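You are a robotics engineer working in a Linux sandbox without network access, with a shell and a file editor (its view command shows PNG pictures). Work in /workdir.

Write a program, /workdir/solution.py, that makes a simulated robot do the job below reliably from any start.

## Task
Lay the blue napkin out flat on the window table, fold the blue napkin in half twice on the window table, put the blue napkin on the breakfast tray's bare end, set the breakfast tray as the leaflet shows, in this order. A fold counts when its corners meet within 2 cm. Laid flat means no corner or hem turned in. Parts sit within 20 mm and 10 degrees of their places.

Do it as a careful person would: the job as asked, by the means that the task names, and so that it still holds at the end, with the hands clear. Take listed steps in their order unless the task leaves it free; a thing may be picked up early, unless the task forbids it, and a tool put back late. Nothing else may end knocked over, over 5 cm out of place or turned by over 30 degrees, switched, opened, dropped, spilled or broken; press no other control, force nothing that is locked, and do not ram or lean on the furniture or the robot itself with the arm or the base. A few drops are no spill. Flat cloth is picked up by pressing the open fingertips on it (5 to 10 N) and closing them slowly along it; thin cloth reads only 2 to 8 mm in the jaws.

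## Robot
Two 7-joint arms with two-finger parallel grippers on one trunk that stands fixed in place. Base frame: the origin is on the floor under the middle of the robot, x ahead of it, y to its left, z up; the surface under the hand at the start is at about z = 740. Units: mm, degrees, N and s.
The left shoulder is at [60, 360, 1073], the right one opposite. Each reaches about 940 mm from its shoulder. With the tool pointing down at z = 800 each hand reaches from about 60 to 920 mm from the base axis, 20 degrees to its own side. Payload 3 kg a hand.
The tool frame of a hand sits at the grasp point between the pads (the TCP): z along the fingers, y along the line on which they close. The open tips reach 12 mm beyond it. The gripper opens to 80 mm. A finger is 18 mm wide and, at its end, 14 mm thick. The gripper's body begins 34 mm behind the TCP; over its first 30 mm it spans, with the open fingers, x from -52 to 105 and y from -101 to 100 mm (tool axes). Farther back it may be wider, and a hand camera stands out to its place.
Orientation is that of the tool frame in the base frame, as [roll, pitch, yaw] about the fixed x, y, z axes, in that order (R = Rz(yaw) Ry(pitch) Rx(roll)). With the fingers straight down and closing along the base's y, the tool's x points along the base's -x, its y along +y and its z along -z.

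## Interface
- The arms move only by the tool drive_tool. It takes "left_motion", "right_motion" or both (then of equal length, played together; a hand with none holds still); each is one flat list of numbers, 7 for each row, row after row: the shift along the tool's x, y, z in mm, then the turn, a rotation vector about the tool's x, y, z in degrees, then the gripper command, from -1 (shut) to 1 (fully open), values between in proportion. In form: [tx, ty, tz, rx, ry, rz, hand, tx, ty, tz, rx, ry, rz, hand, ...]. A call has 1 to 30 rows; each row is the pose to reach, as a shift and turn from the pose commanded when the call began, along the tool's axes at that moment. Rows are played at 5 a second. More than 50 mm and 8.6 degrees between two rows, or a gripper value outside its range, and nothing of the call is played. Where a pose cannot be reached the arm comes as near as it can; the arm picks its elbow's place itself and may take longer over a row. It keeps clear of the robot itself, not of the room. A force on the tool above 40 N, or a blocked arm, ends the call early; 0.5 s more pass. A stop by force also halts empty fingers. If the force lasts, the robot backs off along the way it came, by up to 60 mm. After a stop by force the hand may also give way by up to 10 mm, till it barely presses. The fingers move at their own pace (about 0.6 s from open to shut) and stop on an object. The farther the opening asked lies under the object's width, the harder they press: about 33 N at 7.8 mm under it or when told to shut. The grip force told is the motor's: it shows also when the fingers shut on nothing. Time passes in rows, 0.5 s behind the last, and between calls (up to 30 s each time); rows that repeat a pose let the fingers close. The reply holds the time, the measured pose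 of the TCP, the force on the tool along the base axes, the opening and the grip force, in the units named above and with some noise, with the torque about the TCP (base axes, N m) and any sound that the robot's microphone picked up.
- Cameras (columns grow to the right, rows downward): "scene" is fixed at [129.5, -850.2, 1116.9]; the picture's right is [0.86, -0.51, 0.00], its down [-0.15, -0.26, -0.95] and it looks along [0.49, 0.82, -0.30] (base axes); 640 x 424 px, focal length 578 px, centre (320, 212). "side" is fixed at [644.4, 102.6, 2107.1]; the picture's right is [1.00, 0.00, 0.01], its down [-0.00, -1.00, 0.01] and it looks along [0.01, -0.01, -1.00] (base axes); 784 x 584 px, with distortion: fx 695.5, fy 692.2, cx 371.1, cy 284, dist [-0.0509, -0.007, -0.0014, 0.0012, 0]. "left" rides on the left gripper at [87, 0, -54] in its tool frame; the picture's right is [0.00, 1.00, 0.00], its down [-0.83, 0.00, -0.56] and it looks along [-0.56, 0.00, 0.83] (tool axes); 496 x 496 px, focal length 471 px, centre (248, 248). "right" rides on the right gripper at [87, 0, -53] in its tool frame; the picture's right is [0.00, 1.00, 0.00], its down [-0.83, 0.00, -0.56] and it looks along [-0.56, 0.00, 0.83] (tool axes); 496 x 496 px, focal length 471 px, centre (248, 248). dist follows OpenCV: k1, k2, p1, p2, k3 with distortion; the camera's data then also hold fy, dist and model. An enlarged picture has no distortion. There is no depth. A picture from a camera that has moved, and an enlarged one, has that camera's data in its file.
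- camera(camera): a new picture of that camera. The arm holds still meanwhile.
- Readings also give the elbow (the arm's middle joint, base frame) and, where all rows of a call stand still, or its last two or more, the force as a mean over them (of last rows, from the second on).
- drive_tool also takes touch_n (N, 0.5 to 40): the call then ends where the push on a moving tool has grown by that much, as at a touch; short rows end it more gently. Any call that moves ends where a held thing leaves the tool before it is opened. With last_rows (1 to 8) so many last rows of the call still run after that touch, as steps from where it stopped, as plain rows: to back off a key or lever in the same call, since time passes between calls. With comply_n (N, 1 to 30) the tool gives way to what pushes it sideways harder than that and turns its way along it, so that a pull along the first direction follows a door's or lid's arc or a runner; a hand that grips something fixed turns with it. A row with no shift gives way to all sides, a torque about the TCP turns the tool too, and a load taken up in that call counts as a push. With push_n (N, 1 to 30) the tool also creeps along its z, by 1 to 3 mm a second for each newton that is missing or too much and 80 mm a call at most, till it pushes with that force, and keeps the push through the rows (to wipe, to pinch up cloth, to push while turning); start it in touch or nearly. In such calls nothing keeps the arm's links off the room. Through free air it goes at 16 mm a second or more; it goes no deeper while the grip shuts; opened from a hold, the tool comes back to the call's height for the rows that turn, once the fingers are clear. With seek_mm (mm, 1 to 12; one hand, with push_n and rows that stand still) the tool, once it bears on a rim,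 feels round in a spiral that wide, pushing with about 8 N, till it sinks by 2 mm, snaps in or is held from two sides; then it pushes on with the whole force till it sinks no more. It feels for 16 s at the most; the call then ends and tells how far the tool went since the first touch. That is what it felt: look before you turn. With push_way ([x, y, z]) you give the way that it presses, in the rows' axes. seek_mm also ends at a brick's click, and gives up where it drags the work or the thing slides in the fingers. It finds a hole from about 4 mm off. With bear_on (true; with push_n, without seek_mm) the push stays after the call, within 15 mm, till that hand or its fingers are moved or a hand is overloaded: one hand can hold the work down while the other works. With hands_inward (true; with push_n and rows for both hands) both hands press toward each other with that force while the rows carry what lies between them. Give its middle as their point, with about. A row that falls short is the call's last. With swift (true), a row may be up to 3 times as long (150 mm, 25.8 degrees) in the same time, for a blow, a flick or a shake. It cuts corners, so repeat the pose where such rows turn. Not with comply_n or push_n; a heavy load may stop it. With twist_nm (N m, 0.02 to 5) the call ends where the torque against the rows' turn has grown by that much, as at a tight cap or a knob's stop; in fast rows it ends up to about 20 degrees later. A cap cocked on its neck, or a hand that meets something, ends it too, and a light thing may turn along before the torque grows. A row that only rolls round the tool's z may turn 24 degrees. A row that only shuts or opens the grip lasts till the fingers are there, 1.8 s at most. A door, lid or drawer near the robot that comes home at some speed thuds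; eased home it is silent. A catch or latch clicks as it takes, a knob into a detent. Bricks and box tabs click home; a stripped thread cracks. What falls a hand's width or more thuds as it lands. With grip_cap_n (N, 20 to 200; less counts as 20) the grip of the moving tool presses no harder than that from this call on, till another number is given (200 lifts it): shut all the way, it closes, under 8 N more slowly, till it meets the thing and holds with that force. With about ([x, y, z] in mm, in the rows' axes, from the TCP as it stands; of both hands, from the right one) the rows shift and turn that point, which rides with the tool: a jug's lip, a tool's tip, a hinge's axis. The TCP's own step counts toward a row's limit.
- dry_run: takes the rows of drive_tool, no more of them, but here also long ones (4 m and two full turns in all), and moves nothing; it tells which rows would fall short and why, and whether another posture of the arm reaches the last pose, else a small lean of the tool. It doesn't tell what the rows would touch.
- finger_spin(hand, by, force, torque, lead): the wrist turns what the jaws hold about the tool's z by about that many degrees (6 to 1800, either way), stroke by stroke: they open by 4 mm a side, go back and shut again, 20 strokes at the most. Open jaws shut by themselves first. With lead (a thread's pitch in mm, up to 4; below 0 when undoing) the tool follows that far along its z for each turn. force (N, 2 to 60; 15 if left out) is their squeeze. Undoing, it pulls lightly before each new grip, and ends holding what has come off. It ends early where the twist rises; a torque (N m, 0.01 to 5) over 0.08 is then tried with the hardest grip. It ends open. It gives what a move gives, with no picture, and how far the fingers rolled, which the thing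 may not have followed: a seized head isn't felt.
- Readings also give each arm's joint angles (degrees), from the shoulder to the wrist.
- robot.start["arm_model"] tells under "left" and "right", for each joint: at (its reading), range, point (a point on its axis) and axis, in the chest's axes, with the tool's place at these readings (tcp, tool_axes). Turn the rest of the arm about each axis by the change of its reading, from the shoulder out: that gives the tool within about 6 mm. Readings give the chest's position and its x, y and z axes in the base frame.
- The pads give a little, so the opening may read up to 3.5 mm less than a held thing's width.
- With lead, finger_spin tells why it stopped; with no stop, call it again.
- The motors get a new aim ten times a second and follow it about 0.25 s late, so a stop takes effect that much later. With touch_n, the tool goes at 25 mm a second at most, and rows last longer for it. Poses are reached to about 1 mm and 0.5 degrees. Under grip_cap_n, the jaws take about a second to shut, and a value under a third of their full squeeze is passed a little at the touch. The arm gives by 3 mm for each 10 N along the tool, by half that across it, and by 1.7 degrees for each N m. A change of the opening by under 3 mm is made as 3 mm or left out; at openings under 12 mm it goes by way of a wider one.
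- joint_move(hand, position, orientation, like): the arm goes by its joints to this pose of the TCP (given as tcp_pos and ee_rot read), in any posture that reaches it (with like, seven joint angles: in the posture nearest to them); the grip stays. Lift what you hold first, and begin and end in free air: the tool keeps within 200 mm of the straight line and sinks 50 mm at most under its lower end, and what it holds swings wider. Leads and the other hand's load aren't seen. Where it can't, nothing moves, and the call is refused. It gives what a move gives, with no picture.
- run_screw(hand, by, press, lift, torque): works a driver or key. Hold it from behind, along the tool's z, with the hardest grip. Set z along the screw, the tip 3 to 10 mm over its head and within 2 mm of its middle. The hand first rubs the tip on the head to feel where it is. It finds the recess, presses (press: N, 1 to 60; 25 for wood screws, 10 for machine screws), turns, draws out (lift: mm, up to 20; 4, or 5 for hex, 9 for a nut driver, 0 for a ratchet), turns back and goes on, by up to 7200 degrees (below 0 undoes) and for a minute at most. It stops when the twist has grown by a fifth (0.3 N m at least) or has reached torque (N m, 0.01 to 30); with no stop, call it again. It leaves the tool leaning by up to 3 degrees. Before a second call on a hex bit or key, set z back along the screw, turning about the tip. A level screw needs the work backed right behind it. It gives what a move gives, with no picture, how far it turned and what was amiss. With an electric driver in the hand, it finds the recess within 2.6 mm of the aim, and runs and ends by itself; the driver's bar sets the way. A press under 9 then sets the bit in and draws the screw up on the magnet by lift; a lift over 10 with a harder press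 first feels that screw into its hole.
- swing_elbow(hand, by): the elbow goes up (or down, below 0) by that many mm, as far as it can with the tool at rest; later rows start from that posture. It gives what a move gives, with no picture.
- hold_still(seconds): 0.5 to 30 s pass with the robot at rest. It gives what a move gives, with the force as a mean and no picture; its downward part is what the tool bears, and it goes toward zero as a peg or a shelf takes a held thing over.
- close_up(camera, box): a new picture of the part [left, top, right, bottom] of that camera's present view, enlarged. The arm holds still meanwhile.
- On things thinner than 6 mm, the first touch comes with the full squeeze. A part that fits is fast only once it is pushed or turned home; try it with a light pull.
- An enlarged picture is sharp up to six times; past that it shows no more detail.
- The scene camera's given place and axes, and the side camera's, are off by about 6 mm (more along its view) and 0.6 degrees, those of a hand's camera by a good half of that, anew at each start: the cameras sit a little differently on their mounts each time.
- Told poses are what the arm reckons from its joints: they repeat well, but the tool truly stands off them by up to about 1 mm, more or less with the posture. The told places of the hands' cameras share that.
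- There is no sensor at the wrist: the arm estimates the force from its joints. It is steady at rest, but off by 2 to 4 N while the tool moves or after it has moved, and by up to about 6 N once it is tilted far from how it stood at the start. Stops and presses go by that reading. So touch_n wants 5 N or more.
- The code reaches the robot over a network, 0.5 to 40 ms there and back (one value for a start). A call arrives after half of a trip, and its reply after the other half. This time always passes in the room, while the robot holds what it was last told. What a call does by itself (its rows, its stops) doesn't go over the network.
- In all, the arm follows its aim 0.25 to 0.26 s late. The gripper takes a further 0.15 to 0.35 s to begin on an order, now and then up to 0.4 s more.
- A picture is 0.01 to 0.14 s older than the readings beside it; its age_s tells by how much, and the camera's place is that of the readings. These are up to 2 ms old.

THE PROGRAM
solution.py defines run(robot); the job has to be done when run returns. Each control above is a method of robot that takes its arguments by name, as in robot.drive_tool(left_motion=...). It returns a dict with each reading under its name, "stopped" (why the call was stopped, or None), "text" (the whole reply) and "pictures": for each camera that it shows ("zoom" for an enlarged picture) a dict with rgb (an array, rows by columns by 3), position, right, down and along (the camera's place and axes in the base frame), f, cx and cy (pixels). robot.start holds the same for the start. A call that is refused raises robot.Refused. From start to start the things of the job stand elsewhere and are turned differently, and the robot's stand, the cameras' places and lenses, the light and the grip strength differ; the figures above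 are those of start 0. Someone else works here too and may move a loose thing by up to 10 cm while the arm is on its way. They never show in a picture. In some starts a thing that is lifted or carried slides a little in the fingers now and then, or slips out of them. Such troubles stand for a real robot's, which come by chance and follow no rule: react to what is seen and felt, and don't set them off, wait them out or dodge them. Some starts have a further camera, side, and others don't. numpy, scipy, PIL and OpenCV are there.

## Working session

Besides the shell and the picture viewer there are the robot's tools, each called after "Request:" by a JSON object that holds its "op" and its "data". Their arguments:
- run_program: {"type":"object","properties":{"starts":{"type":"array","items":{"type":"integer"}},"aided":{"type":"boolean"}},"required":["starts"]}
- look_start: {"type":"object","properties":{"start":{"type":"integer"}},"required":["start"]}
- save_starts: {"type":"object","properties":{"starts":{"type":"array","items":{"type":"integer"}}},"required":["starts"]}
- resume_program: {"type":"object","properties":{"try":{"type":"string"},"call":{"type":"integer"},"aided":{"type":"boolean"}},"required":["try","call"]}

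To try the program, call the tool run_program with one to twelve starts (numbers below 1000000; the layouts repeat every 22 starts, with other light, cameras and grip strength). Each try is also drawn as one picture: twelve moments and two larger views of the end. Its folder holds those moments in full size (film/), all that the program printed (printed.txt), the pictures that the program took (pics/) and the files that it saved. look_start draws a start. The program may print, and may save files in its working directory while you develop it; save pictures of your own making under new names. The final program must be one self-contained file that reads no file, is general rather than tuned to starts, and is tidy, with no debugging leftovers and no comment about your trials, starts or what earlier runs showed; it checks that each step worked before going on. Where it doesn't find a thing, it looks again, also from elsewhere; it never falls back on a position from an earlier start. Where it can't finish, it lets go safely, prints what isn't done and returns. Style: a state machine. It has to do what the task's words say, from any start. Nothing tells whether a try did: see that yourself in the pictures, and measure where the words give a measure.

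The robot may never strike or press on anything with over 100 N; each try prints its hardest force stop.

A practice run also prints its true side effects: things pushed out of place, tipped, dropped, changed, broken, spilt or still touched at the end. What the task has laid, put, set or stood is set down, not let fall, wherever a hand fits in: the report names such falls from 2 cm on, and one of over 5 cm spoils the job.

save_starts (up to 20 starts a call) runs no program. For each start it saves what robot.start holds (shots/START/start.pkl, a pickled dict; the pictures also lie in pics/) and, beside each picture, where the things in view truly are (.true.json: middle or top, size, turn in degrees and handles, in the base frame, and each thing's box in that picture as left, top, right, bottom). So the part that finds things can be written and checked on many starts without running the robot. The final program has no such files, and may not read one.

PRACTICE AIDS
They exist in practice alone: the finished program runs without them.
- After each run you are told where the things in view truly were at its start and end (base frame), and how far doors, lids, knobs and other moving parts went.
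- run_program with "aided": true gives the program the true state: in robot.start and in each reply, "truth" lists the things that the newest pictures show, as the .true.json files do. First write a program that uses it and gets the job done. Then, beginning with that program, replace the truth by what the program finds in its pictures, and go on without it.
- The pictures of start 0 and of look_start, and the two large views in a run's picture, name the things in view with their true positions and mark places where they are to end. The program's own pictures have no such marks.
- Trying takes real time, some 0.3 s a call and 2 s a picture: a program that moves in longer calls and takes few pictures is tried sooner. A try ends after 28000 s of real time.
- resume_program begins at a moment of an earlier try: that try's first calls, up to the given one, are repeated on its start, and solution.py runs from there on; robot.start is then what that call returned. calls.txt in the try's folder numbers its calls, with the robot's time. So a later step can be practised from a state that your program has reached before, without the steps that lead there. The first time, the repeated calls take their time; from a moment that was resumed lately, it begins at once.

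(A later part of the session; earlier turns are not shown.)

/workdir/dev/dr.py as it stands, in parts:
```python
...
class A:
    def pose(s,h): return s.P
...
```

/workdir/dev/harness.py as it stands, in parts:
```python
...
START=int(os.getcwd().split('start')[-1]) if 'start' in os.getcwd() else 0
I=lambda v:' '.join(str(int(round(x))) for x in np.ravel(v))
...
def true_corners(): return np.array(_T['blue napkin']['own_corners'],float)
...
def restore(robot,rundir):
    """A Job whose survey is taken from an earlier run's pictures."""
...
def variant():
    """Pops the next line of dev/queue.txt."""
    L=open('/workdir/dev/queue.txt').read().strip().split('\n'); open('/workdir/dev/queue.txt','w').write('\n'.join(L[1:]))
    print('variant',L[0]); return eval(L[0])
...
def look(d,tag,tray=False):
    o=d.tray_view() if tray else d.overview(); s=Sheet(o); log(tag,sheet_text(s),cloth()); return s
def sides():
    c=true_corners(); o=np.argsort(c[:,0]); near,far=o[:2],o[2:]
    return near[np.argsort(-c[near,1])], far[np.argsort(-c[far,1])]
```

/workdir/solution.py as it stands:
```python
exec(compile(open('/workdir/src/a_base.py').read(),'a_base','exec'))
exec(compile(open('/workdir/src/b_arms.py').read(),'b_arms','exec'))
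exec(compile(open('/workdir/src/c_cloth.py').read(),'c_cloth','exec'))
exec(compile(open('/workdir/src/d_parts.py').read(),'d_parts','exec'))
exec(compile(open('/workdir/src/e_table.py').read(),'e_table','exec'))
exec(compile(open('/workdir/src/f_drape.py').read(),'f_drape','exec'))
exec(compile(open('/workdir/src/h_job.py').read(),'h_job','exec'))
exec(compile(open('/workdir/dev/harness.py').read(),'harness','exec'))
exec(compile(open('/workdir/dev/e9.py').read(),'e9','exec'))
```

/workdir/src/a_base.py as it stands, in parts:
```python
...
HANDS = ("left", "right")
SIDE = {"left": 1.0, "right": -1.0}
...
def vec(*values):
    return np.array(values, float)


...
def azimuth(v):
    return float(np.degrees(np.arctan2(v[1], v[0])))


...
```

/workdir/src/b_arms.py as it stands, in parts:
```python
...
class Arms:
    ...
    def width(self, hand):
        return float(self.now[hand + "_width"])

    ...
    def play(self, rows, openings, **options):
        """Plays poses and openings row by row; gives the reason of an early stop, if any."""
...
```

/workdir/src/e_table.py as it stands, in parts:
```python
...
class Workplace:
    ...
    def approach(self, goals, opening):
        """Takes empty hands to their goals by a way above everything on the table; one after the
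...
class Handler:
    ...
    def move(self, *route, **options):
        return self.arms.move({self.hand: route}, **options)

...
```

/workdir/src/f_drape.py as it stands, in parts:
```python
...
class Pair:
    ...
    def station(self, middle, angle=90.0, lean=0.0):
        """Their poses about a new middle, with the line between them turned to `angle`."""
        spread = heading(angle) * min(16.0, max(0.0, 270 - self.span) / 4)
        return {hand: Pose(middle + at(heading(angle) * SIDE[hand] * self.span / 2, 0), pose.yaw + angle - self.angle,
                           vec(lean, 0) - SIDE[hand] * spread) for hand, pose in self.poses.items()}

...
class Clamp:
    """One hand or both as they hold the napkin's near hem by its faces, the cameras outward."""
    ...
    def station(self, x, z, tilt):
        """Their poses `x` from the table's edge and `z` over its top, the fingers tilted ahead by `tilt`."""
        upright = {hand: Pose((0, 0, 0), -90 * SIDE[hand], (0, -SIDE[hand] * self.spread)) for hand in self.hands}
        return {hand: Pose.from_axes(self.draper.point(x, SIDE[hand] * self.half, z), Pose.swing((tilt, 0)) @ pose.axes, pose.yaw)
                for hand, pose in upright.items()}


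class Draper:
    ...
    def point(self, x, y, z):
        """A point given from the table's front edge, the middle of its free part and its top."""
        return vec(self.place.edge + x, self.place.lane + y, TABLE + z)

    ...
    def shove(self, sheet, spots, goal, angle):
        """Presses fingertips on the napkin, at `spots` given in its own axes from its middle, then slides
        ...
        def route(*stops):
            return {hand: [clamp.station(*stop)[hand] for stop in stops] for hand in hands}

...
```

```bash
cd /workdir && cat src/d_parts.py src/e_table.py
```

```text
# ---------------------------------------------------------------- seeing the crockery

class Shape:
    """A round thing. `profile` is its outside as (radius, height) from foot to top, `arcs` its
    sharp edges as (radius, height, degrees in sight, weight), `sides` the heights between which its
    outline shows and `paints` its colours as (radius, height, colour)."""

    def __init__(self, name, profile, arcs, sides, paints):
        self.name, self.paints = name, paints
        self.profile = np.array(profile, float)
        self.radius, self.height = self.profile.max(0)
        self.level = max(h for r, h in profile if r == self.radius)
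        self.arcs = np.array([(r, h, np.radians(a)) for r, h, span, count in arcs
                              for a in np.linspace(-span / 2, span / 2, count, endpoint=False)]).reshape(-1, 3)
        self.sides = []
        for (r0, h0), (r1, h1) in zip(profile, profile[1:]):
            if sides[0] <= h0 and h1 <= sides[1]:
                count = int(np.hypot(r1 - r0, h1 - h0) / 4.5) + 1
                self.sides += [(r0 + (r1 - r0) * t, h0 + (h1 - h0) * t, *unit(vec(h1 - h0, r0 - r1)), sign)
                               for t in (np.arange(count) + 0.5) / count for sign in (-1, 1)]
        self.sides = np.array(self.sides).reshape(-1, 5)

    def standing(self, xy, floor):
        return Thing(self, (xy[0], xy[1], floor + self.level, 0, 0))

    def match(self, view, states, blur):
        """Scores states (the middle of the widest level and the tilt vector, one a row) against a picture."""
        tilt = np.radians(np.hypot(states[:, 3], states[:, 4]))[:, None]
        up = np.c_[units(states[:, 3:]) * np.sin(tilt), np.cos(tilt)][:, None]
        foot = states[:, None, :3] - up * self.level
        camera = view.origin - foot
        above = (camera * up).sum(-1)
        front = units(camera - up * above[..., None])
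        away, side = (camera * front).sum(-1), np.cross(up, front)

        def outward(angle):
            return front * np.cos(angle)[..., None] + side * np.sin(angle)[..., None]

        def point(r, h, angle):
            return foot + outward(angle) * np.reshape(r, (-1, 1)) + up * np.reshape(h, (-1, 1))

        r, h, angle = self.arcs.T
        on_arcs = point(r, h, angle)
        arc_normals = np.cross(on_arcs - view.origin, outward(angle + np.pi / 2))
        r, h, out, rise, sign = self.sides.T
        cosine = (out * r + rise * (h - above)) / (out * away)
        angle = sign * np.arccos(np.clip(cosine, -1, 1))
        side_normals = (outward(angle) * out[:, None] + up * rise[:, None]) * (np.abs(cosine) < 1)[..., None]
        edges = view.edge_match(np.hstack([on_arcs, point(r, h, angle)]), np.hstack([arc_normals, side_normals]), blur)
        around = np.linspace(0, 2 * np.pi, 10, endpoint=False)
        colours = np.mean([view.colour_match(point(r, h, around), colour) for r, h, colour in self.paints], 0)
        return edges * (0.1 + 0.9 * ramp(colours, 0.1, 0.7))

    def fit(self, view, start, play=4.0, sink=7.0, tilting=14.0):
        """The thing near the state `start`: about `play` mm aside, `sink` mm higher or lower.
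        It keeps the tilt of that state unless another fits clearly better."""
        start = np.array(start, float)
        scale, ray = view.scale(start[:3]), unit(start[:3] - view.origin)
        aside = unit(np.cross(ray, view.axes[1]))
        steps = np.zeros((5, 5))
        steps[:3, :3] = aside * play, np.cross(ray, aside) * play, ray * sink * 0.7
        steps[3:, 3:] = np.eye(2) * tilting

        def settle(state, steps, count):
            for blur, share in ((round(1.0 * scale, 1), 1.0), (round(0.5 * scale, 1), 0.6), (0.6, 0.2)):
                def score(states):
                    astray = (np.maximum(0, np.abs(states[:, 2] - start[2]) - sink)
                              + np.maximum(0, np.hypot(*(states[:, 3:] - start[3:]).T) - 2.5 * tilting))
                    return self.match(view, states, blur) - 0.03 * astray

                narrowed = steps * np.where(np.arange(len(steps)) < 2, share ** 2, share)[:, None]
                state, best = climb(score, state, narrowed, count=count)
            return Thing(self, state, best)

        found = plain = settle(start, steps[:3], 80)
        if tilting and len(self.arcs) and plain.score < 0.62:
            for state in (plain.state, start):
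                tilted = settle(state, steps, 200)
                if tilted.score > max(found.score, plain.score + 0.05):
                    found = tilted
        return found

    def search(self, view, low, high, floor, **limits):
        """The likeliest fits among what stands on about the level `floor` in the given area."""
        grid = np.mgrid[low[0]:high[0]:4.0, low[1]:high[1]:4.0].reshape(2, -1).T
        states = np.c_[grid, np.tile((floor + self.level, 0, 0), (len(grid), 1))]
        colour = self.paints[-1][2]
        tinted = lookup(cv2.blur(view.colours[colour], (9, 9)), view.pixels(states[None, :, :3]))[0] > 0.3
        states, found = states[tinted], []
        if len(states):
            states = states[np.argsort(-self.match(view, states, round(2 * view.scale(states.mean(0)[:3]))))]
        while len(states) and len(found) < 3:
            found.append(self.fit(view, states[0], **limits))
            states = states[np.hypot(*(states[:, :2] - states[0, :2]).T) > 30]
        return [thing for thing in found if thing.score > 0.25]


class Thing:
    """A shape at a place."""

    def __init__(self, shape, state, score=1.0):
        self.shape, self.state, self.score = shape, np.array(state, float), score
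        self.place, self.tilt = self.state[:3], self.state[3:]
        self.axes = Pose.swing(-self.tilt)
        self.up = self.axes[:, 2]

    def at_height(self, h):
        return self.place + self.up * (h - self.shape.level)

    def points(self):
        local = np.vstack([ring((0, 0), r, h - self.shape.level) for r, h in self.shape.profile])
        return self.place + local @ self.axes.T

    def gap(self, points):
        """The distance from the nearest of the points to the cylinder around the thing."""
        local = (points - self.at_height(self.shape.height / 2)) @ self.axes
        wide, high = np.hypot(local[:, 0], local[:, 1]) - self.shape.radius, np.abs(local[:, 2]) - self.shape.height / 2
        return float((np.hypot(np.maximum(wide, 0), np.maximum(high, 0)) + np.minimum(np.maximum(wide, high), 0)).min())


EGG_PROFILE = [(21 * np.cos(a), 23 + (31 if a > 0 else 23) * np.sin(a)) for a in np.radians(np.arange(-90, 91, 6))]
BOWL = Shape("bowl", [(28, 0), (28, 8), (42, 19), (47.5, 31), (52.5, 61)],
             [(52.5, 61, 360, 48), (49.2, 61, 360, 48)], (31, 61), [(51.3, 61, "blue"), (35, 61, "white")])
CUP = Shape("egg cup", [(21, 0), (21, 3), (11, 8), (11, 14), (21, 26), (24, 42)],
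            [(24, 42, 360, 30), (21, 42, 360, 36), (21, 1.5, 150, 14)], (26, 42), [(22.5, 42, "white"), (13, 42, "white")])
EGG = Shape("egg", EGG_PROFILE, [], (5, 52), [(16, 23, "brown"), (8, 30, "brown")])
POT = Shape("butter pot", [(25, 0), (25, 40)],
            [(24.8, 39.5, 360, 28), (20.3, 40, 360, 42), (25, 0, 150, 10)], (0, 40), [(12, 40, "yellow"), (22.7, 40, "yellow")])
LID = Shape("lid", [(19, 0), (19, 6), (26, 6), (26, 9), (6.5, 15), (8.5, 18), (8.5, 27), (5, 30)],
            [(26.2, 9, 360, 42), (8.5, 27, 360, 20), (5, 30, 360, 12)], (18, 27), [(21, 10, "yellow"), (13, 13, "yellow")])
BIG_MAT, SMALL_MAT = (Shape("mat", [(r, 0), (r, 1)], [(r, 0.5, 360, 48)], (0, 0),
                            [(r + 6, 0, "red"), (r - 6, 0, "cork")]) for r in (40, 27.5))


def tell_apart(choices):
    """One fit or none from each list, so that no two share a place and the sum of scores is highest."""
    def worth(things):
        crowded = any(norm(a.place[:2] - b.place[:2]) < 0.6 * (a.shape.radius + b.shape.radius)
                      for a, b in itertools.combinations(things, 2))
        return -1 if crowded else sum(thing.score for thing in things)

    picks = ([thing for thing in pick if thing] for pick in itertools.product(*(fits + [None] for fits in choices)))
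    return {thing.shape: thing for thing in max(picks, key=worth)}


class Tray:
    """The tray's rim as a rectangle; `along` runs from its bare end to the mats."""

    FLOOR, RIM = TABLE + 7, TABLE + 20

    def __init__(self, view):
        top = TopView(view, (450, -100), (1050, 850), self.RIM, cell=2.0)
        red = (cv2.blur(top.sample(view.colours["red"]), (3, 3)) > 0.5) & top.seen
        dim = top.sample(view.channels[..., 0])
        lit = cv2.morphologyEx((dim > np.percentile(dim[top.seen], 90) - 0.45).astype(np.uint8), cv2.MORPH_CLOSE, disc(2))
        mask = largest_patch(cv2.morphologyEx((red & (lit == 0)).astype(np.uint8), cv2.MORPH_OPEN, disc(1)))
        if mask.sum() < 4000:
            raise Setback("the tray is not in sight")
        corners = cv2.boxPoints(cv2.minAreaRect(top.xy[mask].astype(np.float32))).astype(float)
        short, long = sorted((corners[1] - corners[0], corners[2] - corners[1]), key=norm)
        self.centre, self.length, self.width = corners.mean(0), norm(long), norm(short)
        self.along = unit(long) * np.sign(long[0])
        self.low, self.high = corners.min(0), corners.max(0)

    def point(self, local):
        return self.centre + self.along * local[0] + across(self.along) * local[1]

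    def local(self, xy):
        return vec((xy - self.centre) @ self.along, (xy - self.centre) @ across(self.along))

    def covers(self, xy):
        return bool((np.abs(self.local(xy[:2])) < (self.length / 2, self.width / 2)).all())

    def rim_gap(self, points):
        """The distance from the nearest of the points to the rim."""
        local = (points[:, :2] - self.centre) @ np.array([self.along, across(self.along)]).T
        outside = (np.abs(local) - (self.length / 2, self.width / 2)).max(1)
        return float(np.hypot(np.maximum(0, np.abs(outside + 6) - 6), np.maximum(0, points[:, 2] - self.RIM)).min())


# ---------------------------------------------------------------- the workplace

class Workplace:
    """What is known of the table: its front edge, the tray with its mats, and the crockery."""

    BOARD = 22.0

    def __init__(self, arms):
        self.arms = arms
        self.tray = None
        self.mats = {}
        self.things = {}
        self.edge = self.middle = self.far = None

    def lookout(self, hand):
        """Where a hand waits out of the way, with its side of the table in view."""
        if self.tray is None:
            return Pose((450, 330 * SIDE[hand], 1150))
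        return Pose((490, self.tray.centre[1] - 10, 1100) if hand == "left" else (470, self.middle - 320, 1120))

    def approach(self, goals, opening):
        """Takes empty hands to their goals by a way above everything on the table; one after the
        other where they would be in each other's way."""
        arms = self.arms

        def route(hand):
            here, goal = arms.pose(hand), goals[hand]
            safe = TABLE + 115 if norm((goal.p - here.p)[:2]) > 40 else 0
            return [here.raised(max(0, safe - here.p[2])), goal.raised(max(0, safe - goal.p[2])), goal]

        def astray():
            return [hand for hand in goals if norm(arms.pose(hand).p - goals[hand].p) > 12
                    or norm(arms.pose(hand).axes - goals[hand].axes) > 0.2 or abs(arms.opening[hand] - opening) > 1]

        routes = {hand: route(hand) for hand in astray()}
        if len(routes) == 2 and all(map(arms.apart, *arms.rows_along(routes, 220, 0).values())):
            arms.move(routes, opening=dict.fromkeys(routes, opening))
        for _ in range(2):
            for hand in sorted(astray(), key=lambda hand: SIDE[hand] * (arms.pose(hand).p[1] - goals[hand].p[1])):
                arms.move({hand: route(hand)}, opening={hand: opening})

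    def withdraw(self, *hands, **poses):
        self.approach({hand: poses.get(hand) or self.lookout(hand) for hand in hands}, 80)

    def clearance(self, pose, openings, obstacles, load=None):
        """The least distance from a hand at any of the openings, and from what it carries, to the things around."""
        body = pose.carry(HAND_BODY)
        points = np.vstack([body] + [pose.carry(finger(opening, side)) for opening in openings for side in (-1, 1)])
        floor = np.where(body[:, 0] < self.edge - 12, 0, TABLE + np.where(body[:, 1] < self.middle - 165, self.BOARD, 8))
        room = min((body[:, 2] - floor).min(), self.far + 10 - points[:, 0].max(), self.tray.rim_gap(points))
        if load:
            points = np.vstack([points, load.points()])
        return min([room] + [thing.gap(points) for thing in obstacles])

    def floor(self, xy):
        return Tray.FLOOR if self.tray.covers(xy) else TABLE

    @property
    def lane(self):
        """The middle of the free part of the table between the crockery and the tray."""
        crockery = max([self.middle - 185] + [thing.place[1] + thing.shape.radius for thing in self.others()])
        return min((crockery + self.tray.low[1]) / 2, self.middle + 25)

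    def see_tray(self):
        view = self.arms.look("left")
        tray = Tray(view)
        if not (300 < tray.length < 430 and 200 < tray.width < 300):
            raise Setback("the tray is not wholly in sight")
        self.tray = tray
        return view

    def see_edge(self, view):
        """The table's front edge: where the dark floor gives way to the underside of the light top."""
        top = TopView(view, (380, self.tray.low[1] - 100), (self.tray.low[0] - 8, self.tray.high[1]), TABLE - 30)
        light = np.median(top.sample(view.channels[..., 0]), 1)
        rise = (light[8:] - light[:-8]) * top.seen.mean(1).round()[:-8]
        self.edge = float(top.xy[np.argmax(rise) + 4, 0, 0])
        self.middle, self.far = self.tray.low[1] - 200, self.tray.high[0] + 35

    def mat_area(self):
        return np.vstack([at(self.tray.point((x, y)), z) for x, y, z in block((-5, 200), (-135, 135), (TABLE, TABLE + 80))])

    def see_mats(self):
        """The leaflet puts the bowl on the big mat, the egg cup on the small mat at the tray's end
        and the butter pot on the other."""
        view = self.arms.look("left", self.mat_area())
        big, small = ([mat for mat in shape.search(view, self.tray.low, self.tray.high, Tray.FLOOR, sink=0.5, tilting=0)
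                       if mat.score > 0.42] for shape in (BIG_MAT, SMALL_MAT))
        if len(big) < 1 or len(small) < 2:
            raise Setback("the mats are not all in sight")
        inner, outer = sorted((self.tray.local(mat.place[:2]) for mat in small[:2]), key=lambda local: local[0])
        self.mats = {BOWL: self.tray.local(big[0].place[:2]), CUP: outer, POT: inner}

    def see_crockery(self, hand, low, high, shapes):
        """Looks for the shapes in an area; gives those that are found."""
        view = self.arms.look(hand, block((low[0], high[0]), (low[1], high[1]), (TABLE, TABLE + 50)))
        choices = []
        for shape in shapes:
            known = self.things.get(shape)
            again = known and shape.fit(view, known.state, play=3)
            still_there = again and again.score > max(0.45, min(known.score, 0.7) - 0.12)
            choices.append([again] if still_there else shape.search(view, low, high, TABLE + 6))
        found = tell_apart(choices)
        self.things.update(found)
        log('crockery', *[show(t) for t in found.values()]) #D
        return found

    def board_area(self):
        return vec(self.edge, self.middle - 530), vec(self.far - 20, self.middle - 110)

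    def others(self, *shapes):
        return [thing for shape, thing in self.things.items() if shape not in shapes]


# ---------------------------------------------------------------- handling the crockery

Grip = namedtuple("Grip", "height radius wall opening width force")
GRIPS = {
    BOWL: Grip(height=52, radius=49.4, wall=9, opening=36, width=3.5, force=200),
    CUP: Grip(height=41, radius=0, wall=0, opening=68, width=48, force=200),
    EGG: Grip(height=30, radius=0, wall=0, opening=62, width=42, force=20),
    POT: Grip(height=35, radius=0, wall=0, opening=70, width=50, force=200),
    LID: Grip(height=29, radius=0, wall=0, opening=38, width=17, force=200),
}
SEATS = {EGG: (CUP, 19.0), LID: (POT, 34.0)}


class Hold:
    """A thing and the pose of the hand that has it."""

    def __init__(self, pose, thing):
        self.pose, self.thing = pose, thing

    def thing_at(self, pose):
        turn = pose.axes @ self.pose.axes.T
        return Thing(self.thing.shape, (*(pose.p + turn @ (self.thing.place - self.pose.p)), *slope(turn @ self.thing.up)))

    def pose_for(self, goal, yaw_change):
        """The pose that makes the thing stand like `goal`."""
        turn = goal.axes @ spin(yaw_change) @ self.thing.axes.T
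        return Pose.from_axes(goal.place + turn @ (self.pose.p - self.thing.place), turn @ self.pose.axes,
                              self.pose.yaw + yaw_change)


class Handler:
    """Picks up, carries and sets down crockery with one hand."""

    HOVER = 55.0

    def __init__(self, hand, workplace):
        self.hand, self.place, self.arms = hand, workplace, workplace.arms

    def move(self, *route, **options):
        return self.arms.move({self.hand: route}, **options)

    def clearance(self, pose, opening, obstacles, load=None):
        body = pose.carry(HAND_BODY)
        points = np.vstack([body] + [pose.carry(finger(opening, side)) for side in (-1, 1)])
        room = min(body[:, 2].min() - Tray.RIM, points[:, 2].min() - TABLE, self.place.far - points[:, 0].max() + 10)
        if load:
            points = np.vstack([points, load.points()])
        return min([room] + [thing.gap(points) for thing in obstacles])

    def awkwardness(self, pose, shape, obstacles):
        """Infinite for a pose out of reach; large where the hand comes near to something."""
        arms, hand = self.arms, self.hand
        if not (arms.reachable(hand, pose) and arms.reachable(hand, pose.raised(self.HOVER))):
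            return np.inf
        room = self.clearance(pose, GRIPS[shape].opening, obstacles)
        roll = abs(pose.yaw - arms.bearing(hand, pose.p) + 20 * SIDE[hand])
        return max(0, 14 - room) ** 2 / 14 + 0.1 * norm(pose.lean) + 0.01 * roll

    def grasps(self, thing):
        grip, bearing = GRIPS[thing.shape], self.arms.bearing(self.hand, thing.place)
        for yaw in 15.0 * (round(bearing / 15) - SIDE[self.hand] * np.arange(-7, 13)):
            forward = heading(yaw) * np.sign(heading(yaw) @ heading(bearing))
            for slant, side in itertools.product((0, 7, 14, 20, 27), (-1, 1) if grip.radius else (0,)):
                radial = heading(yaw + 90) * side
                local = Pose(at(radial * grip.radius, grip.height - thing.shape.level), yaw, forward * slant - radial * grip.wall)
                yield Pose.from_axes(thing.place + thing.axes @ local.p, thing.axes @ local.axes, yaw)

    def setting(self, hold, goal, yaw_changes=(0, -30, 30, -60, 60, -100, 100, -150, 150)):
        """The best pose in which to set the held thing down like `goal`, and its cost."""
        shape = goal.shape
        obstacles = self.place.others(shape, SEATS.get(shape, (None,))[0])
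        poses = [(hold.pose_for(goal, change), change) for change in yaw_changes]
        return min(((self.awkwardness(pose, shape, obstacles) + 0.01 * abs(change), pose) for pose, change in poses),
                   key=lambda choice: choice[0])

    def plan(self, thing, goal, near=None):
        """The grasp that serves best for both ends of the way, or None."""
        obstacles = self.place.others(thing.shape, SEATS.get(thing.shape, (None,))[0] if norm(thing.place - goal.place) < 20 else None)
        choices = [(self.awkwardness(pose, thing.shape, obstacles) + (0.05 * abs(pose.yaw - near.yaw) if near else 0), pose)
                   for pose in self.grasps(thing)]
        best, least = None, 40.0
        for cost, pose in sorted(choices, key=lambda choice: choice[0]):
            if cost < least:
                cost += self.setting(Hold(pose, thing), goal)[0]
                if cost < least:
                    best, least = pose, cost
        log('plan', self.hand, best and I([*best.p, best.yaw, *best.lean]), round(least, 1)) #D
        return best

    def see(self, view, thing):
        """The thing in a close picture, at its expected place or moved."""
        shape = thing.shape
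        fits = [shape.fit(view, thing.state, play=5, sink=12)]
        if fits[0].score < 0.55:
            floor = np.clip(thing.at_height(0)[2], TABLE + 6, None)
            fits += shape.search(view, thing.place[:2] - 110, thing.place[:2] + 110, floor)
        fits = [fit for fit in fits if all(norm(fit.place - other.place) > 22 for other in self.place.others(shape))]
        best = max(fits, key=lambda fit: fit.score, default=None)
        log('see', show(best)) #D
        if best is None or best.score < 0.4:
            del self.place.things[shape]
            raise Setback(f"the {shape.name} is not where it was")
        self.place.things[shape] = best
        return best

    def pick(self, shape, goal):
        arms, hand, grip = self.arms, self.hand, GRIPS[shape]
        thing, grasp = self.place.things[shape], None
        for _ in range(4):
            aimed, grasp = grasp, self.plan(thing, goal, grasp)
            if grasp is None:
                raise Setback(f"there is no room to grasp the {shape.name}")
            if aimed and norm(aimed.p - grasp.p) < 14 and norm(aimed.axes - grasp.axes) < 0.3:
                break
            hover, here = grasp.moved(thing.up * self.HOVER), arms.pose(hand)
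            safe = max(TABLE + 115, hover.p[2] + 10)
            self.move(here.raised(max(0, safe - here.p[2])), hover.raised(safe - hover.p[2]), hover, opening={hand: 80})
            thing = self.see(arms.look(hand), thing)
        self.move(grasp.moved(thing.up * 42), opening={hand: grip.opening}, dwell=1, grip_cap_n=grip.force)
        if self.move(grasp, ease=0, touch_n=9) and norm(arms.pose(hand).p - grasp.p) > 4:
            self.move(arms.pose(hand).moved(thing.up * self.HOVER))
            raise Setback(f"the fingers met something at the {shape.name}")
        arms.grip([hand], [grip.width + 6, 0, 0])
        log('grasped', shape.name) #D
        if not self.has(shape):
            self.let_go(shape)
            raise Setback(f"the {shape.name} was missed")
        lateral = arms.pose(hand).axes[:, 1]
        shift = 0 if grip.radius else lateral * ((arms.pose(hand).p - thing.at_height(grip.height)) @ lateral)
        return Hold(arms.pose(hand), Thing(shape, (*(thing.place + shift), *thing.tilt)))

    def has(self, shape):
        width = GRIPS[shape].width
        return max(0.6, width - 7) < self.arms.width(self.hand) < width + 5

    def let_go(self, shape):
        arms, grip = self.arms, GRIPS[shape]
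        arms.grip([self.hand], [grip.width + 4, grip.width + 4, grip.opening])
        self.move(arms.pose(self.hand).raised(self.HOVER), speed=120, grip_cap_n=200)

    def check(self, shape):
        if not self.has(shape):
            self.place.things.pop(shape, None)
            raise Setback(f"the {shape.name} has slipped out")

    def carry(self, hold, goal, rise):
        """Brings the thing to `rise` mm over its goal, as low as the things between allow."""
        shape, start = goal.shape, hold.pose
        end = self.setting(hold, goal)[1]
        for level in TABLE + np.arange(36, 150, 12):
            lifted = start.raised(max(16, level - hold.thing.points()[:, 2].min()))
            over = end.raised(max(rise, level - goal.at_height(0)[2]))
            way = [lifted.toward(over, t) for t in np.linspace(0.08, 0.92, 20)]
            if min(self.clearance(pose, GRIPS[shape].width, self.place.others(shape), hold.thing_at(pose)) for pose in way) > 11:
                break
        log('carry level', level) #D
        self.move(lifted, over, speed=150, ease=2)
        self.check(shape)

    def see_held(self, view, hold):
        """The hold as the picture shows it, in case the thing has slid down or swung in the fingers."""
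        pose = self.arms.pose(self.hand)
        expected = hold.thing_at(pose)
        states = []
        for slide, swing in itertools.product(np.arange(-2, 12.1, 0.5), range(-24, 25, 2)):
            turn = Rotation.from_rotvec(pose.axes[:, 1] * swing, degrees=True).as_matrix()
            states.append((*(pose.p + turn @ (expected.place - pose.p - vec(0, 0, slide))), *slope(turn @ expected.up)))
        states = np.array(states)
        scores = expected.shape.match(view, states, 3.0)
        near = (np.hypot(*(states[:, 3:] - expected.tilt).T) < 5) & (np.abs(states[:, 2] - expected.place[2]) < 2.1)
        seen = Thing(expected.shape, states[np.argmax(scores)], scores.max())
        log('held', show(seen), 'expected', show(expected), round(scores[near].max(), 2)) #D
        return Hold(pose, seen if seen.score > max(0.4, scores[near].max() + 0.12) else expected)

    def put(self, hold, goal, support=None):
        arms, hand, shape = self.arms, self.hand, goal.shape
        self.carry(hold, goal, 48 if support else 25)
        view = arms.look(hand)
        hold = self.see_held(view, hold)
        if support:
            view.hide(hold.thing.points())
            goal = self.seat(shape, self.see(view, support))
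        end = self.setting(hold, goal, (0, -15, 15, -30, 30))[1]
        self.move(end.raised(25 if support else 15), end.raised(12), speed=80)
        self.check(shape)
        self.move(end.raised(-2), speed=10, ease=0, touch_n=6)
        log('down', shape.name, round(arms.pose(hand).p[2] - end.p[2], 1)) #D
        self.place.things[shape] = hold.thing_at(arms.pose(hand))
        self.let_go(shape)
        log('put', show(self.place.things[shape])) #D

    @staticmethod
    def seat(shape, support):
        return Thing(shape, (*support.at_height(SEATS[shape][1] + shape.level), *support.tilt))
```

```bash
cd /workdir && cat dev/harness.py dev/e8.py dev/e9.py dev/mk.py dev/expc.py dev/sum.py dev/crop.py dev/pk.py; cat dev/RUN; ls runs | tail -30
```

```text
import os,pickle,time
_f=open('log.txt','a'); _A=[None]; _n=[0]; _T={}
START=int(os.getcwd().split('start')[-1]) if 'start' in os.getcwd() else 0
I=lambda v:' '.join(str(int(round(x))) for x in np.ravel(v))
TN={'bowl':'coffee bowl','egg cup':'egg cup','egg':'boiled egg','butter pot':'butter pot','lid':'butter pot lid'}
def show(t):
    if t is None: return 'none'
    s=f"{t.shape.name}[{I(t.place)} t{norm(t.tilt):.0f} s{t.score:.2f}"; tr=_T.get(TN.get(t.shape.name))
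    if tr: s+=f" err {' '.join(f'{x:.1f}' for x in t.at_height(t.shape.height/2)-tr['centre'])} T{tr['tilt']}"
    return s+']'
def log(*a):
    b=_A[0]; print(f"#{_n[0]} {b.now['clock']:.0f}s",*a,file=_f,flush=True)
def hands():
    b=_A[0]; return ' '.join(f"{h[0].upper()}[{I(b.pose(h).p)}|{b.pose(h).yaw:.0f}] w{b.width(h)} fz{b.force(h)[2]:.0f}" for h in HANDS)
def cloth():
    n=_T.get('blue napkin'); return ('| '+', '.join(I(c) for c in n['own_corners'])+f" open {n['lies_open']}") if n else ''
def true_corners(): return np.array(_T['blue napkin']['own_corners'],float)
def save(name,rgb): cv2.imwrite(f'{name}{_n[0]:03d}.png',np.ascontiguousarray(rgb[...,::-1]))
_fixed={}
def zoom(P,half,c='scene'):
    b=_A[0]
    if c not in _fixed: _fixed[c]=(b.robot.start.get('pictures') or {}).get(c) or b.call('camera',camera=c)['pictures'][c]
    k=View(_fixed[c]); u=k.pixels(P); r=half*k.scale(np.array(P,float)); W,H=k.size
    try: b.call('close_up',camera=c,box=[int(v) for v in[max(0,u[0]-r),max(0,u[1]-r),min(W,u[0]+r),min(H,u[1]+r)]])
    except b.robot.Refused: pass
_call=Arms.call; _init=Arms.__init__
def init(s,robot):
    _init(s,robot); _A[0]=s
    for t in robot.start.get('truth') or []: _T[t['name']]=t
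def call(s,control,**a):
    r=_call(s,control,**a); _n[0]+=1
    for t in r.get('truth') or []: _T[t['name']]=t
    if r.get('stopped') and 'as much as was asked' not in r['stopped']: log('  STOP',r['stopped'],hands())
    if control=='drive_tool':
        extra=[l for l in r['text'].split('\n') if not l.startswith(('clock','left_','right_','chest','left joints','right joints','stopped','stops so far'))]
        if extra: log('  NOTE',extra)
    for k,p in (r.get('pictures') or {}).items():
        pickle.dump(dict(pic=p,truth=list(_T.values()),cam=a.get('camera'),mount=dict(s.mount_error),now={k:v for k,v in s.now.items() if k not in('pictures','truth','arm_model','text')}),open(f'p{_n[0]:03d}_{k}.pkl','wb'))
    return r
Arms.call=call; Arms.__init__=init
def keep(o,v):
    im=o.sample(v.rgb); im[~o.seen]//=3; im[o.mask&~ndimage.binary_erosion(o.mask)]=(255,0,0); save('o',im)
def gaps():
    if 'blue napkin' not in _T: return ''
    c=true_corners(); return I(sorted(norm(c[i]-c[j]) for i in range(4) for j in range(i)))
def sheet_text(s): return f"size {I(s.size)} span {I(s.span)} sides {I(s.sides)} diag {I(s.diagonals)} cuts {I(s.cuts)} dent {s.dent:.0f} c {I(s.centre)} a{azimuth(s.along):.0f} flat {s.is_flat()} gaps {gaps()}"
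LIMIT=260
def dev_stop(job,name):
    return name in('take_hem','take_corner') and job.arms.now['clock']>LIMIT
def restore(robot,rundir):
    """A Job whose survey is taken from an earlier run's pictures."""
    import glob
    job=Job(robot); w=job.place; a=job.arms
    fn=f'/workdir/runs/{rundir}/survey.pkl'
    if not os.path.exists(fn):
        fs=sorted(glob.glob(f'/workdir/runs/{rundir}/p*.pkl')); ds=[pickle.load(open(f,'rb')) for f in fs[:9]]
        k=[i for i,d in enumerate(ds) if d['cam']=='right'][2]-1
        d=ds[k]; a.mount_error=d['mount']
        def view(d,h):
            ax=Rotation.from_euler('xyz',d['now'][h+'_ee_rot'],degrees=True).as_matrix(); return View(d['pic'],ax@d['mount'][h])
        v=view(d,'left'); w.tray=Tray(v); w.see_edge(v); v=view(ds[k+2],'right')
        th=tell_apart([s.search(v,*w.board_area(),TABLE+6) for s in (BOWL,CUP,EGG,POT,LID)])
        pickle.dump((d['mount'],w.tray.__dict__,w.edge,w.middle,w.far,{s.name:(t.state,t.score) for s,t in th.items()}),open(fn,'wb'))
    a.mount_error,td,w.edge,w.middle,w.far,th=pickle.load(open(fn,'rb'))
    w.tray=Tray.__new__(Tray); w.tray.__dict__.update(td)
    w.things={s:Thing(s,*th[s.name]) for s in (BOWL,CUP,EGG,POT,LID) if s.name in th}
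    job.recovery=job.release_napkin
    return job
def variant():
    """Pops the next line of dev/queue.txt."""
    L=open('/workdir/dev/queue.txt').read().strip().split('\n'); open('/workdir/dev/queue.txt','w').write('\n'.join(L[1:]))
    print('variant',L[0]); return eval(L[0])
def rel():
    c=true_corners(); return ' '.join('(%d %d %d)'%tuple(q-at(c.mean(0),741)) for q in c)
def look(d,tag,tray=False):
    o=d.tray_view() if tray else d.overview(); s=Sheet(o); log(tag,sheet_text(s),cloth()); return s
def sides():
    c=true_corners(); o=np.argsort(c[:,0]); near,far=o[:2],o[2:]
    return near[np.argsort(-c[near,1])], far[np.argsort(-c[far,1])]
def run(robot):
    j=restore(robot,f'{RUN}_start{START}'); d=j.draper
    log('edge',j.place.edge); j.folds=variant(); j.run(j.inspect_napkin)
RUN=open('/workdir/dev/RUN').read().strip()
def dev_stop(job,name): return name in('take_hem','take_corner')
RUN=open('/workdir/dev/RUN').read().strip()
def run(robot):
    j=restore(robot,f'{RUN}_start{START}'); d=j.draper; a=j.arms
    s=look(d,'LOOK 0'); length,width=s.size; near,far=sides()
    over,inset,path,pics=variant()
    d.shove(s,{h:vec(over+25-length/2,SIDE[h]*110) for h in HANDS},d.point(length/2-over,0,0)[:2],-azimuth(s.along))
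    c=Clamp(d,HANDS,width+2*(15-inset)); route=lambda *st:{h:[c.station(*q)[h] for q in st] for h in HANDS}
    j.place.approach(c.station(-60,80,40),44); x=-18
    def note(t):
        e=true_corners()[near]; log(t,I([a.width(h) for h in HANDS]),[I(e[i]-a.pose(h).p) for i,h in enumerate(HANDS)])
        if pics:
            for h in HANDS: a.look(h)
    a.move(route((-55,-12,85),(x,-12,85)),speed=150); note('at')
    for dx,z in path: a.move(route((x+dx,z,85)),speed=50,ease=0); note(f'{dx} {z}')
    widths=np.array([44,36,27,18,9,0,0])
    a.play(route(*((x,2+w/2,85) for w in widths[:-1])),dict.fromkeys(HANDS,widths[1:])); note('shut')
import sys
parts=sys.argv[1].split(',')
s=''.join(f"exec(compile(open('/workdir/src/{p}.py').read(),'{p}','exec'))\n" for p in parts)
s+="".join(f"exec(compile(open('/workdir/dev/{p}.py').read(),'{p}','exec'))\n" for p in ['harness']+sys.argv[2:])
open('/workdir/solution.py','w').write(s)
def run(robot):
    a=Arms(robot); w=Workplace(a); H={h:Handler(h,w) for h in HANDS}
    a.move({h:[w.lookout(h)] for h in HANDS})
    for h in HANDS: a.calibrate(h)
    w.see_edge(w.see_tray()); w.withdraw(*HANDS)
    m=[a.calibrate(h) for h in HANDS]; w.see_edge(w.see_tray()); w.see_mats()
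    log('survey',np.round(m,2),[I(e) for e in a.mount_error.values()],'edge',w.edge,'mid',round(w.middle),[I(v) for v in w.mats.values()])
    zoom((1077,w.middle+38,860),210)
    order=[BOWL,CUP,EGG,POT,LID]; relay=vec(590,w.middle+60 if w.middle<0 else w.middle-20 if w.middle<120 else w.middle-40)
    for i,sh in enumerate(order):
      for attempt in range(2):
        try:
            w.see_crockery('right',*w.board_area(),order[i:])
            if sh not in w.things: raise Setback('not found')
            goal=sh.standing(relay+vec(25,0)*(sh is BOWL),TABLE); hold=H['right'].pick(sh,goal)
            H['right'].put(hold,goal); w.withdraw('right')
            sup=w.things[SEATS[sh][0]] if sh in SEATS else None
            goal=Handler.seat(sh,sup) if sup else sh.standing(w.tray.point(w.mats[sh]),Tray.FLOOR)
            H['left'].put(H['left'].pick(sh,goal),goal,sup); w.withdraw('left'); w.see_tray()
            v=a.look('left',w.mat_area()); log('RESULT',*[show(s.fit(v,w.things[s].state)) for s in [sh]])
            break
        except Setback as e:
            log('SETBACK',e,hands()); zoom(a.pose('right').p,200); w.withdraw(*HANDS)
import sys,glob,re
run=sys.argv[1]; only=[int(a) for a in sys.argv[2:]]
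for d in sorted(glob.glob(f'/workdir/runs/{run}_start*'),key=lambda d:int(d.split('start')[1])):
    S=int(d.split('start')[1]); out=[]
    if only and S not in only: continue
    for l in open(d+'/log.txt'):
        m=re.match(r'#(\d+) (\d+)s (.*)',l.strip())
        if not m: continue
        n,t,r=m.groups(); op=re.search(r'open ([\d.]+)',r); op=op.group(1).lstrip('0') if op else ''
        if r.startswith(('LOOK','TRAY')):
            k=r[5] if r[0]=='L' else 'T'; g=re.search(r'gaps ([\d ]*)',r).group(1).split() or ['?']; sz=re.search(r'size (\d+) (\d+) span (\d+) (\d+).*cuts ([-\d ]+) dent',r).groups()
            big=min(int(sz[0]),int(sz[1]))>300
            out.append(f"|#{n} {t}s "+((f"L{op}"+('['+sz[4].replace(' ',',')+']' if big else '')) if k=='0' else 'F'+k+'g'+','.join(g[:2] if k=='1' else g[-1:])+f'({sz[0]}x{sz[1]}/{sz[2]}x{sz[3]})')+('FLAT' if 'flat True' in r else ''))
        elif r.startswith('stroked'): out.append('stroke')
        elif r.startswith('drawn'): out.append('d'+'/'.join(r.split()[2:7:2]))
        elif r.startswith('side'): out.append('side'+r.split()[1])
        elif r.startswith('opened'): out.append('open'+op)
        elif r.startswith('hems'): out.append(r[4:].split('stalls')[0].replace(' ','').replace('),(',' ').strip('[()]'))
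        elif r.startswith('taut'): out.append('taut'+r.split()[1])
        elif r.startswith('laid'): out.append(r.split()[1]+op)
        elif r.startswith('slid '): out.append('slid'+op)
        elif r.startswith('pinched') and re.search(r' w0\.[0-5] ',r): out.append('miss')
        elif r.startswith('SETBACK'): out.append('SB:'+re.sub(r' L\[.*','',r[8:]).replace("the napkin",'').replace('place on','').replace("'s rim can be pinched",'pl')[:34])
        elif r.startswith('STOP'): out.append('STOP:'+r[20:70])
        elif r.startswith(('FOLD','TRAY')): out.append(r.split()[0]+'g'+re.search(r'gaps ([\d ]+)',r).group(1).strip().replace(' ',','))
        elif r.startswith('NOTE'): out.append('note')
        elif r.startswith('no far'): out.append('nofar')
    print(S,re.sub(' +',' ',' '.join(out)))
# crop.py cols size half RUN/pNNN ... : orthographic crops around the napkin with true corners
import sys,glob,pickle,cv2,os,numpy as np
sys.path.insert(0,'/workdir/dev')
from mont import mont
exec(open('/workdir/src/a_base.py').read())
cols,size,half=int(sys.argv[1]),int(sys.argv[2]),float(sys.argv[3]); ims=[];lab=[]
for a in sys.argv[4:]:
    r,p=a.split('/')
    for f in sorted(glob.glob(f'/workdir/runs/{r}/p{p}*.pkl')):
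        d=pickle.load(open(f,'rb')); n=[t for t in d['truth'] if t['name']=='blue napkin'][0]
        v=View(d['pic']); c=np.array(n['centre'][:2]); C=np.array(n['own_corners'],float)
        t=TopView(v,c-half,c+half,C[:,2].min()+1,2*half/size); im=np.ascontiguousarray(t.sample(v.rgb)[::-1,::-1,::-1])
        for i,q in enumerate(C):
            u=size-1-(q[:2]-(c-half))/(2*half/size); cv2.circle(im,(int(u[1]),int(u[0])),3,[(0,0,255),(0,255,0),(0,255,255),(255,0,255)][i],1)
        ims.append(im[:size,:size]); lab.append(r.split('start')[1]+':'+os.path.basename(f)[1:4])
mont(ims,cols,'/workdir/view/a.png',1,lab); print(len(ims))
import sys,glob,pickle,cv2,os
sys.path.insert(0,'/workdir/dev')
from mont import mont
def load(f): return pickle.load(open(f,'rb'))
if __name__=='__main__':
    cols=int(sys.argv[1]); sc=float(sys.argv[2]); fs=[]
    for a in sys.argv[3:]:
        r,p=a.split('/'); fs+=sorted(glob.glob(f'/workdir/runs/{r}/{p}'+('' if '.' in p else '*.pkl')))
    ims=[load(f)['pic']['rgb'][...,::-1] if f.endswith('pkl') else cv2.imread(f) for f in fs]
    H=int(496*sc); ims=[cv2.resize(i,(int(i.shape[1]*H/i.shape[0]),H),interpolation=cv2.INTER_AREA) for i in ims]
    ims=[i[:,max(0,(i.shape[1]-int(H*1.15))//2):][:,:int(H*1.15)] for i in ims] if len(set(i.shape[1] for i in ims))>1 else ims
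    mont(ims,cols,'/workdir/view/a.png',1,[f.split('/')[-2].split('start')[1]+':'+os.path.basename(f)[:-4] for f in fs]); print(len(fs))
024
019_start4
019_start5
019_start6
019_start7
019_start8
019_start9
020_start8
021_start8
022_start5
023_start6
024_start12
024_start13
024_start14
024_start15
024_start16
024_start17
024_start18
024_start19
024_start20
024_start21
024_start22
024_start25
025_start20
026_start20
027_start20
028_start20
029_start20
030_start20
031_start20
032_start20
```

```bash
cd /workdir && cat > dev/e9.py <<'EOF'
RUN=open('/workdir/dev/RUN').read().strip()
def run(robot):
    j=restore(robot,f'{RUN}_start{START}'); d=j.draper; a=j.arms
    s=look(d,'LOOK 0'); length,width=s.size; near,far=sides()
    over,inset,x,path,pics=variant()
    d.shove(s,{h:vec(over+25-length/2,SIDE[h]*110) for h in HANDS},d.point(length/2-over,0,0)[:2],-azimuth(s.along))
    c=Clamp(d,HANDS,width+2*(15-inset)); route=lambda *st:{h:[c.station(*q)[h] for q in st] for h in HANDS}
    j.place.approach(c.station(-60,80,40),44)
    def note(t):
        e=true_corners()[near]; print(t,I([a.width(h) for h in HANDS]),[I(e[i]-a.pose(h).p) for i,h in enumerate(HANDS)], 'abs',[I(q[[0,2]]-(525,740)) for q in e])
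        if pics:
            for h in HANDS: a.look(h)
    a.move(route((-55,-12,85),(x,-12,85)),speed=150); note('at')
    for dx,z in path: a.move(route((x+dx,z,85)),speed=50,ease=0); note(f'{dx} {z}')
    widths=np.array([44,36,27,18,9,0,0])
    a.play(route(*((x,2+w/2,85) for w in widths[:-1])),dict.fromkeys(HANDS,widths[1:])); note('shut')
EOF
cat > dev/queue.txt <<'EOF'
(24,15,-17,((-2,2),(-6,14),(-7,25),(0,24)),0)
(31,15,-17,((-3,-2),(-11,10),(-15,23),(-13,31),(0,26)),0)
(27,15,-17,((-3,0),(-8,12),(-10,23),(-9,29),(0,25)),0)
EOF
cat runs/032_start20/log.txt | cut -c1-200; tail -3 solution.py
```

```text
#1 129s LOOK 0 size 331 325 span 338 334 sides 322 326 318 327 diag 455 459 cuts 4 3 4 2 dent 5 c 698 -40 a0 flat True gaps 321 326 331 335 464 465 | 536 -203 742, 532 123 741, 867 122 741, 867 -199 7
#1 129s shove ['588 70 755 -90 0 0', '588 -150 755 60 0 0']
#5 137s shoved L[550 74 753|-90] w0.0 fz6 R[550 -145 754|60] w0.0 fz8 | 498 -199 737, 510 127 716, 829 127 741, 827 -198 745 open 0.96
#8 143s at 44 44 ['7 15 -13', '-2 -14 -6']
#11 144s -3 -2 44 44 ['10 16 -22', '2 -14 -17']
#14 145s -10 10 44 44 ['11 16 -22', '1 -15 -15']
#17 146s -14 23 44 44 ['3 15 -21', '3 -12 -21']
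#20 147s 0 23 44 44 ['-5 10 -20', '-10 -12 -17']
#23 149s shut 2 2 ['-2 8 0', '-8 -12 0']
exec(compile(open('/workdir/src/h_job.py').read(),'h_job','exec'))
exec(compile(open('/workdir/dev/harness.py').read(),'harness','exec'))
exec(compile(open('/workdir/dev/e9.py').read(),'e9','exec'))
```

Request:
{"op": "resume_program", "data": {"try": "024_start20", "call": 72, "aided": true}}

```text
start 20: the program ran to its end; ended at 149 s after 13 calls; force stops 0; side effects: napkin is still touched; picture: runs/033_start20/film.png
truly, at the start (base frame, mm): blue napkin middle [765.0, -26.0, 758.0], its own corners [[758.0, 8.0, 741.0], [855.0, 34.0, 743.0], [709.0, -93.0, 741.0], [655.0, -81.0, 754.0]], 21% lying open; window table top [925.0, -50.0, 740.0], turned -90.0 degrees; breakfast tray's bare end top [673.0, 275.0, 747.0], turned -90.0 degrees; coffee bowl middle [765.0, -325.0, 782.0], turned -90.0 degrees; egg cup middle [790.0, -515.0, 761.0], turned -173.0 degrees; butter pot middle [575.0, -247.0, 760.0], turned -71.0 degrees; boiled egg middle [715.0, -420.0, 780.0], turned -90.0 degrees; butter pot lid middle [632.0, -405.0, 767.0], turned -90.0 degrees; breakfast tray middle [745.0, 275.0, 750.0], turned -90.0 degrees; crockery board middle [710.0, -360.0, 751.0], turned -90.0 degrees; breakfast leaflet middle [1077.0, -12.0, 873.0], turned -87.0 degrees
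truly, at the end (base frame, mm): blue napkin middle [668.0, -36.0, 741.0], its own corners [[507.0, -198.0, 742.0], [504.0, 123.0, 742.0], [836.0, 127.0, 741.0], [833.0, -198.0, 745.0]], 97% lying open; window table top [925.0, -50.0, 740.0], turned -90.0 degrees; breakfast tray's bare end top [673.0, 275.0, 747.0], turned -90.0 degrees; coffee bowl middle [765.0, -325.0, 782.0], turned -90.0 degrees; egg cup middle [790.0, -515.0, 761.0], turned -173.0 degrees; butter pot middle [575.0, -247.0, 760.0], turned -71.0 degrees; boiled egg middle [715.0, -420.0, 780.0], turned -90.0 degrees; butter pot lid middle [632.0, -405.0, 767.0], turned -90.0 degrees; crockery board middle [710.0, -360.0, 751.0], turned -90.0 degrees; breakfast tray middle [745.0, 275.0, 750.0], turned -90.0 degrees; brown carton back bottom flap middle [784.0, -195.0, 521.0], turned to 0.0 degrees (shut 90.0, open 0.0); brown carton left bottom flap middle [788.0, -15.0, 518.0], turned to 0.0 degrees (shut 90.0, open 0.0); brown carton front bottom flap middle [784.0, -45.0, 512.0], turned to 0.0 degrees (shut 90.0, open 0.0); brown carton back wall middle [870.0, -195.0, 521.0], turned to 178.0 degrees (shut 90.0, open 0.0); brown carton left wall middle [870.0, -15.0, 518.0], turned to 2.0 degrees (shut 90.0, open 0.0)
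truly, parts that move: brown carton back bottom flap turns from 90 (shut) to 0 (open) degrees: 0 at the start, 0 to 0 on the way, 0 at the end; brown carton left bottom flap turns from 90 (shut) to 0 (open) degrees: 0 at the start, 0 to 0 on the way, 0 at the end; brown carton right bottom flap turns from 90 (shut) to 0 (open) degrees: -0 at the start, -0 to -0 on the way, -0 at the end; brown carton front bottom flap turns from 90 (shut) to 0 (open) degrees: 0 at the start, 0 to 0 on the way, 0 at the end; brown carton back wall turns from 90 (shut) to 0 (open) degrees: 178 at the start, 178 to 178 on the way, 178 at the end; brown carton left wall turns from 90 (shut) to 0 (open) degrees: 2 at the start, 2 to 2 on the way, 2 at the end
variant (24,15,-17,((-2,2),(-6,14),(-7,25),(0,24)),0)
at 44 44 ['-2 16 2', '-3 -15 10'] abs ['-21 -10', '-22 -2']
-2 2 44 44 ['0 15 -12', '-1 -15 -3'] abs ['-21 -10', '-22 -2']
-6 14 44 44 ['2 16 -23', '3 -16 -16'] abs ['-23 -8', '-22 -2']
-7 25 44 44 ['1 17 -22', '4 -15 -21'] abs ['-25 2', '-22 4']
0 24 44 44 ['-5 16 -22', '-3 -15 -20'] abs ['-24 3', '-22 3']
shut 2 2 ['-2 12 0', '0 -14 0'] abs ['-21 2', '-18 2']
```

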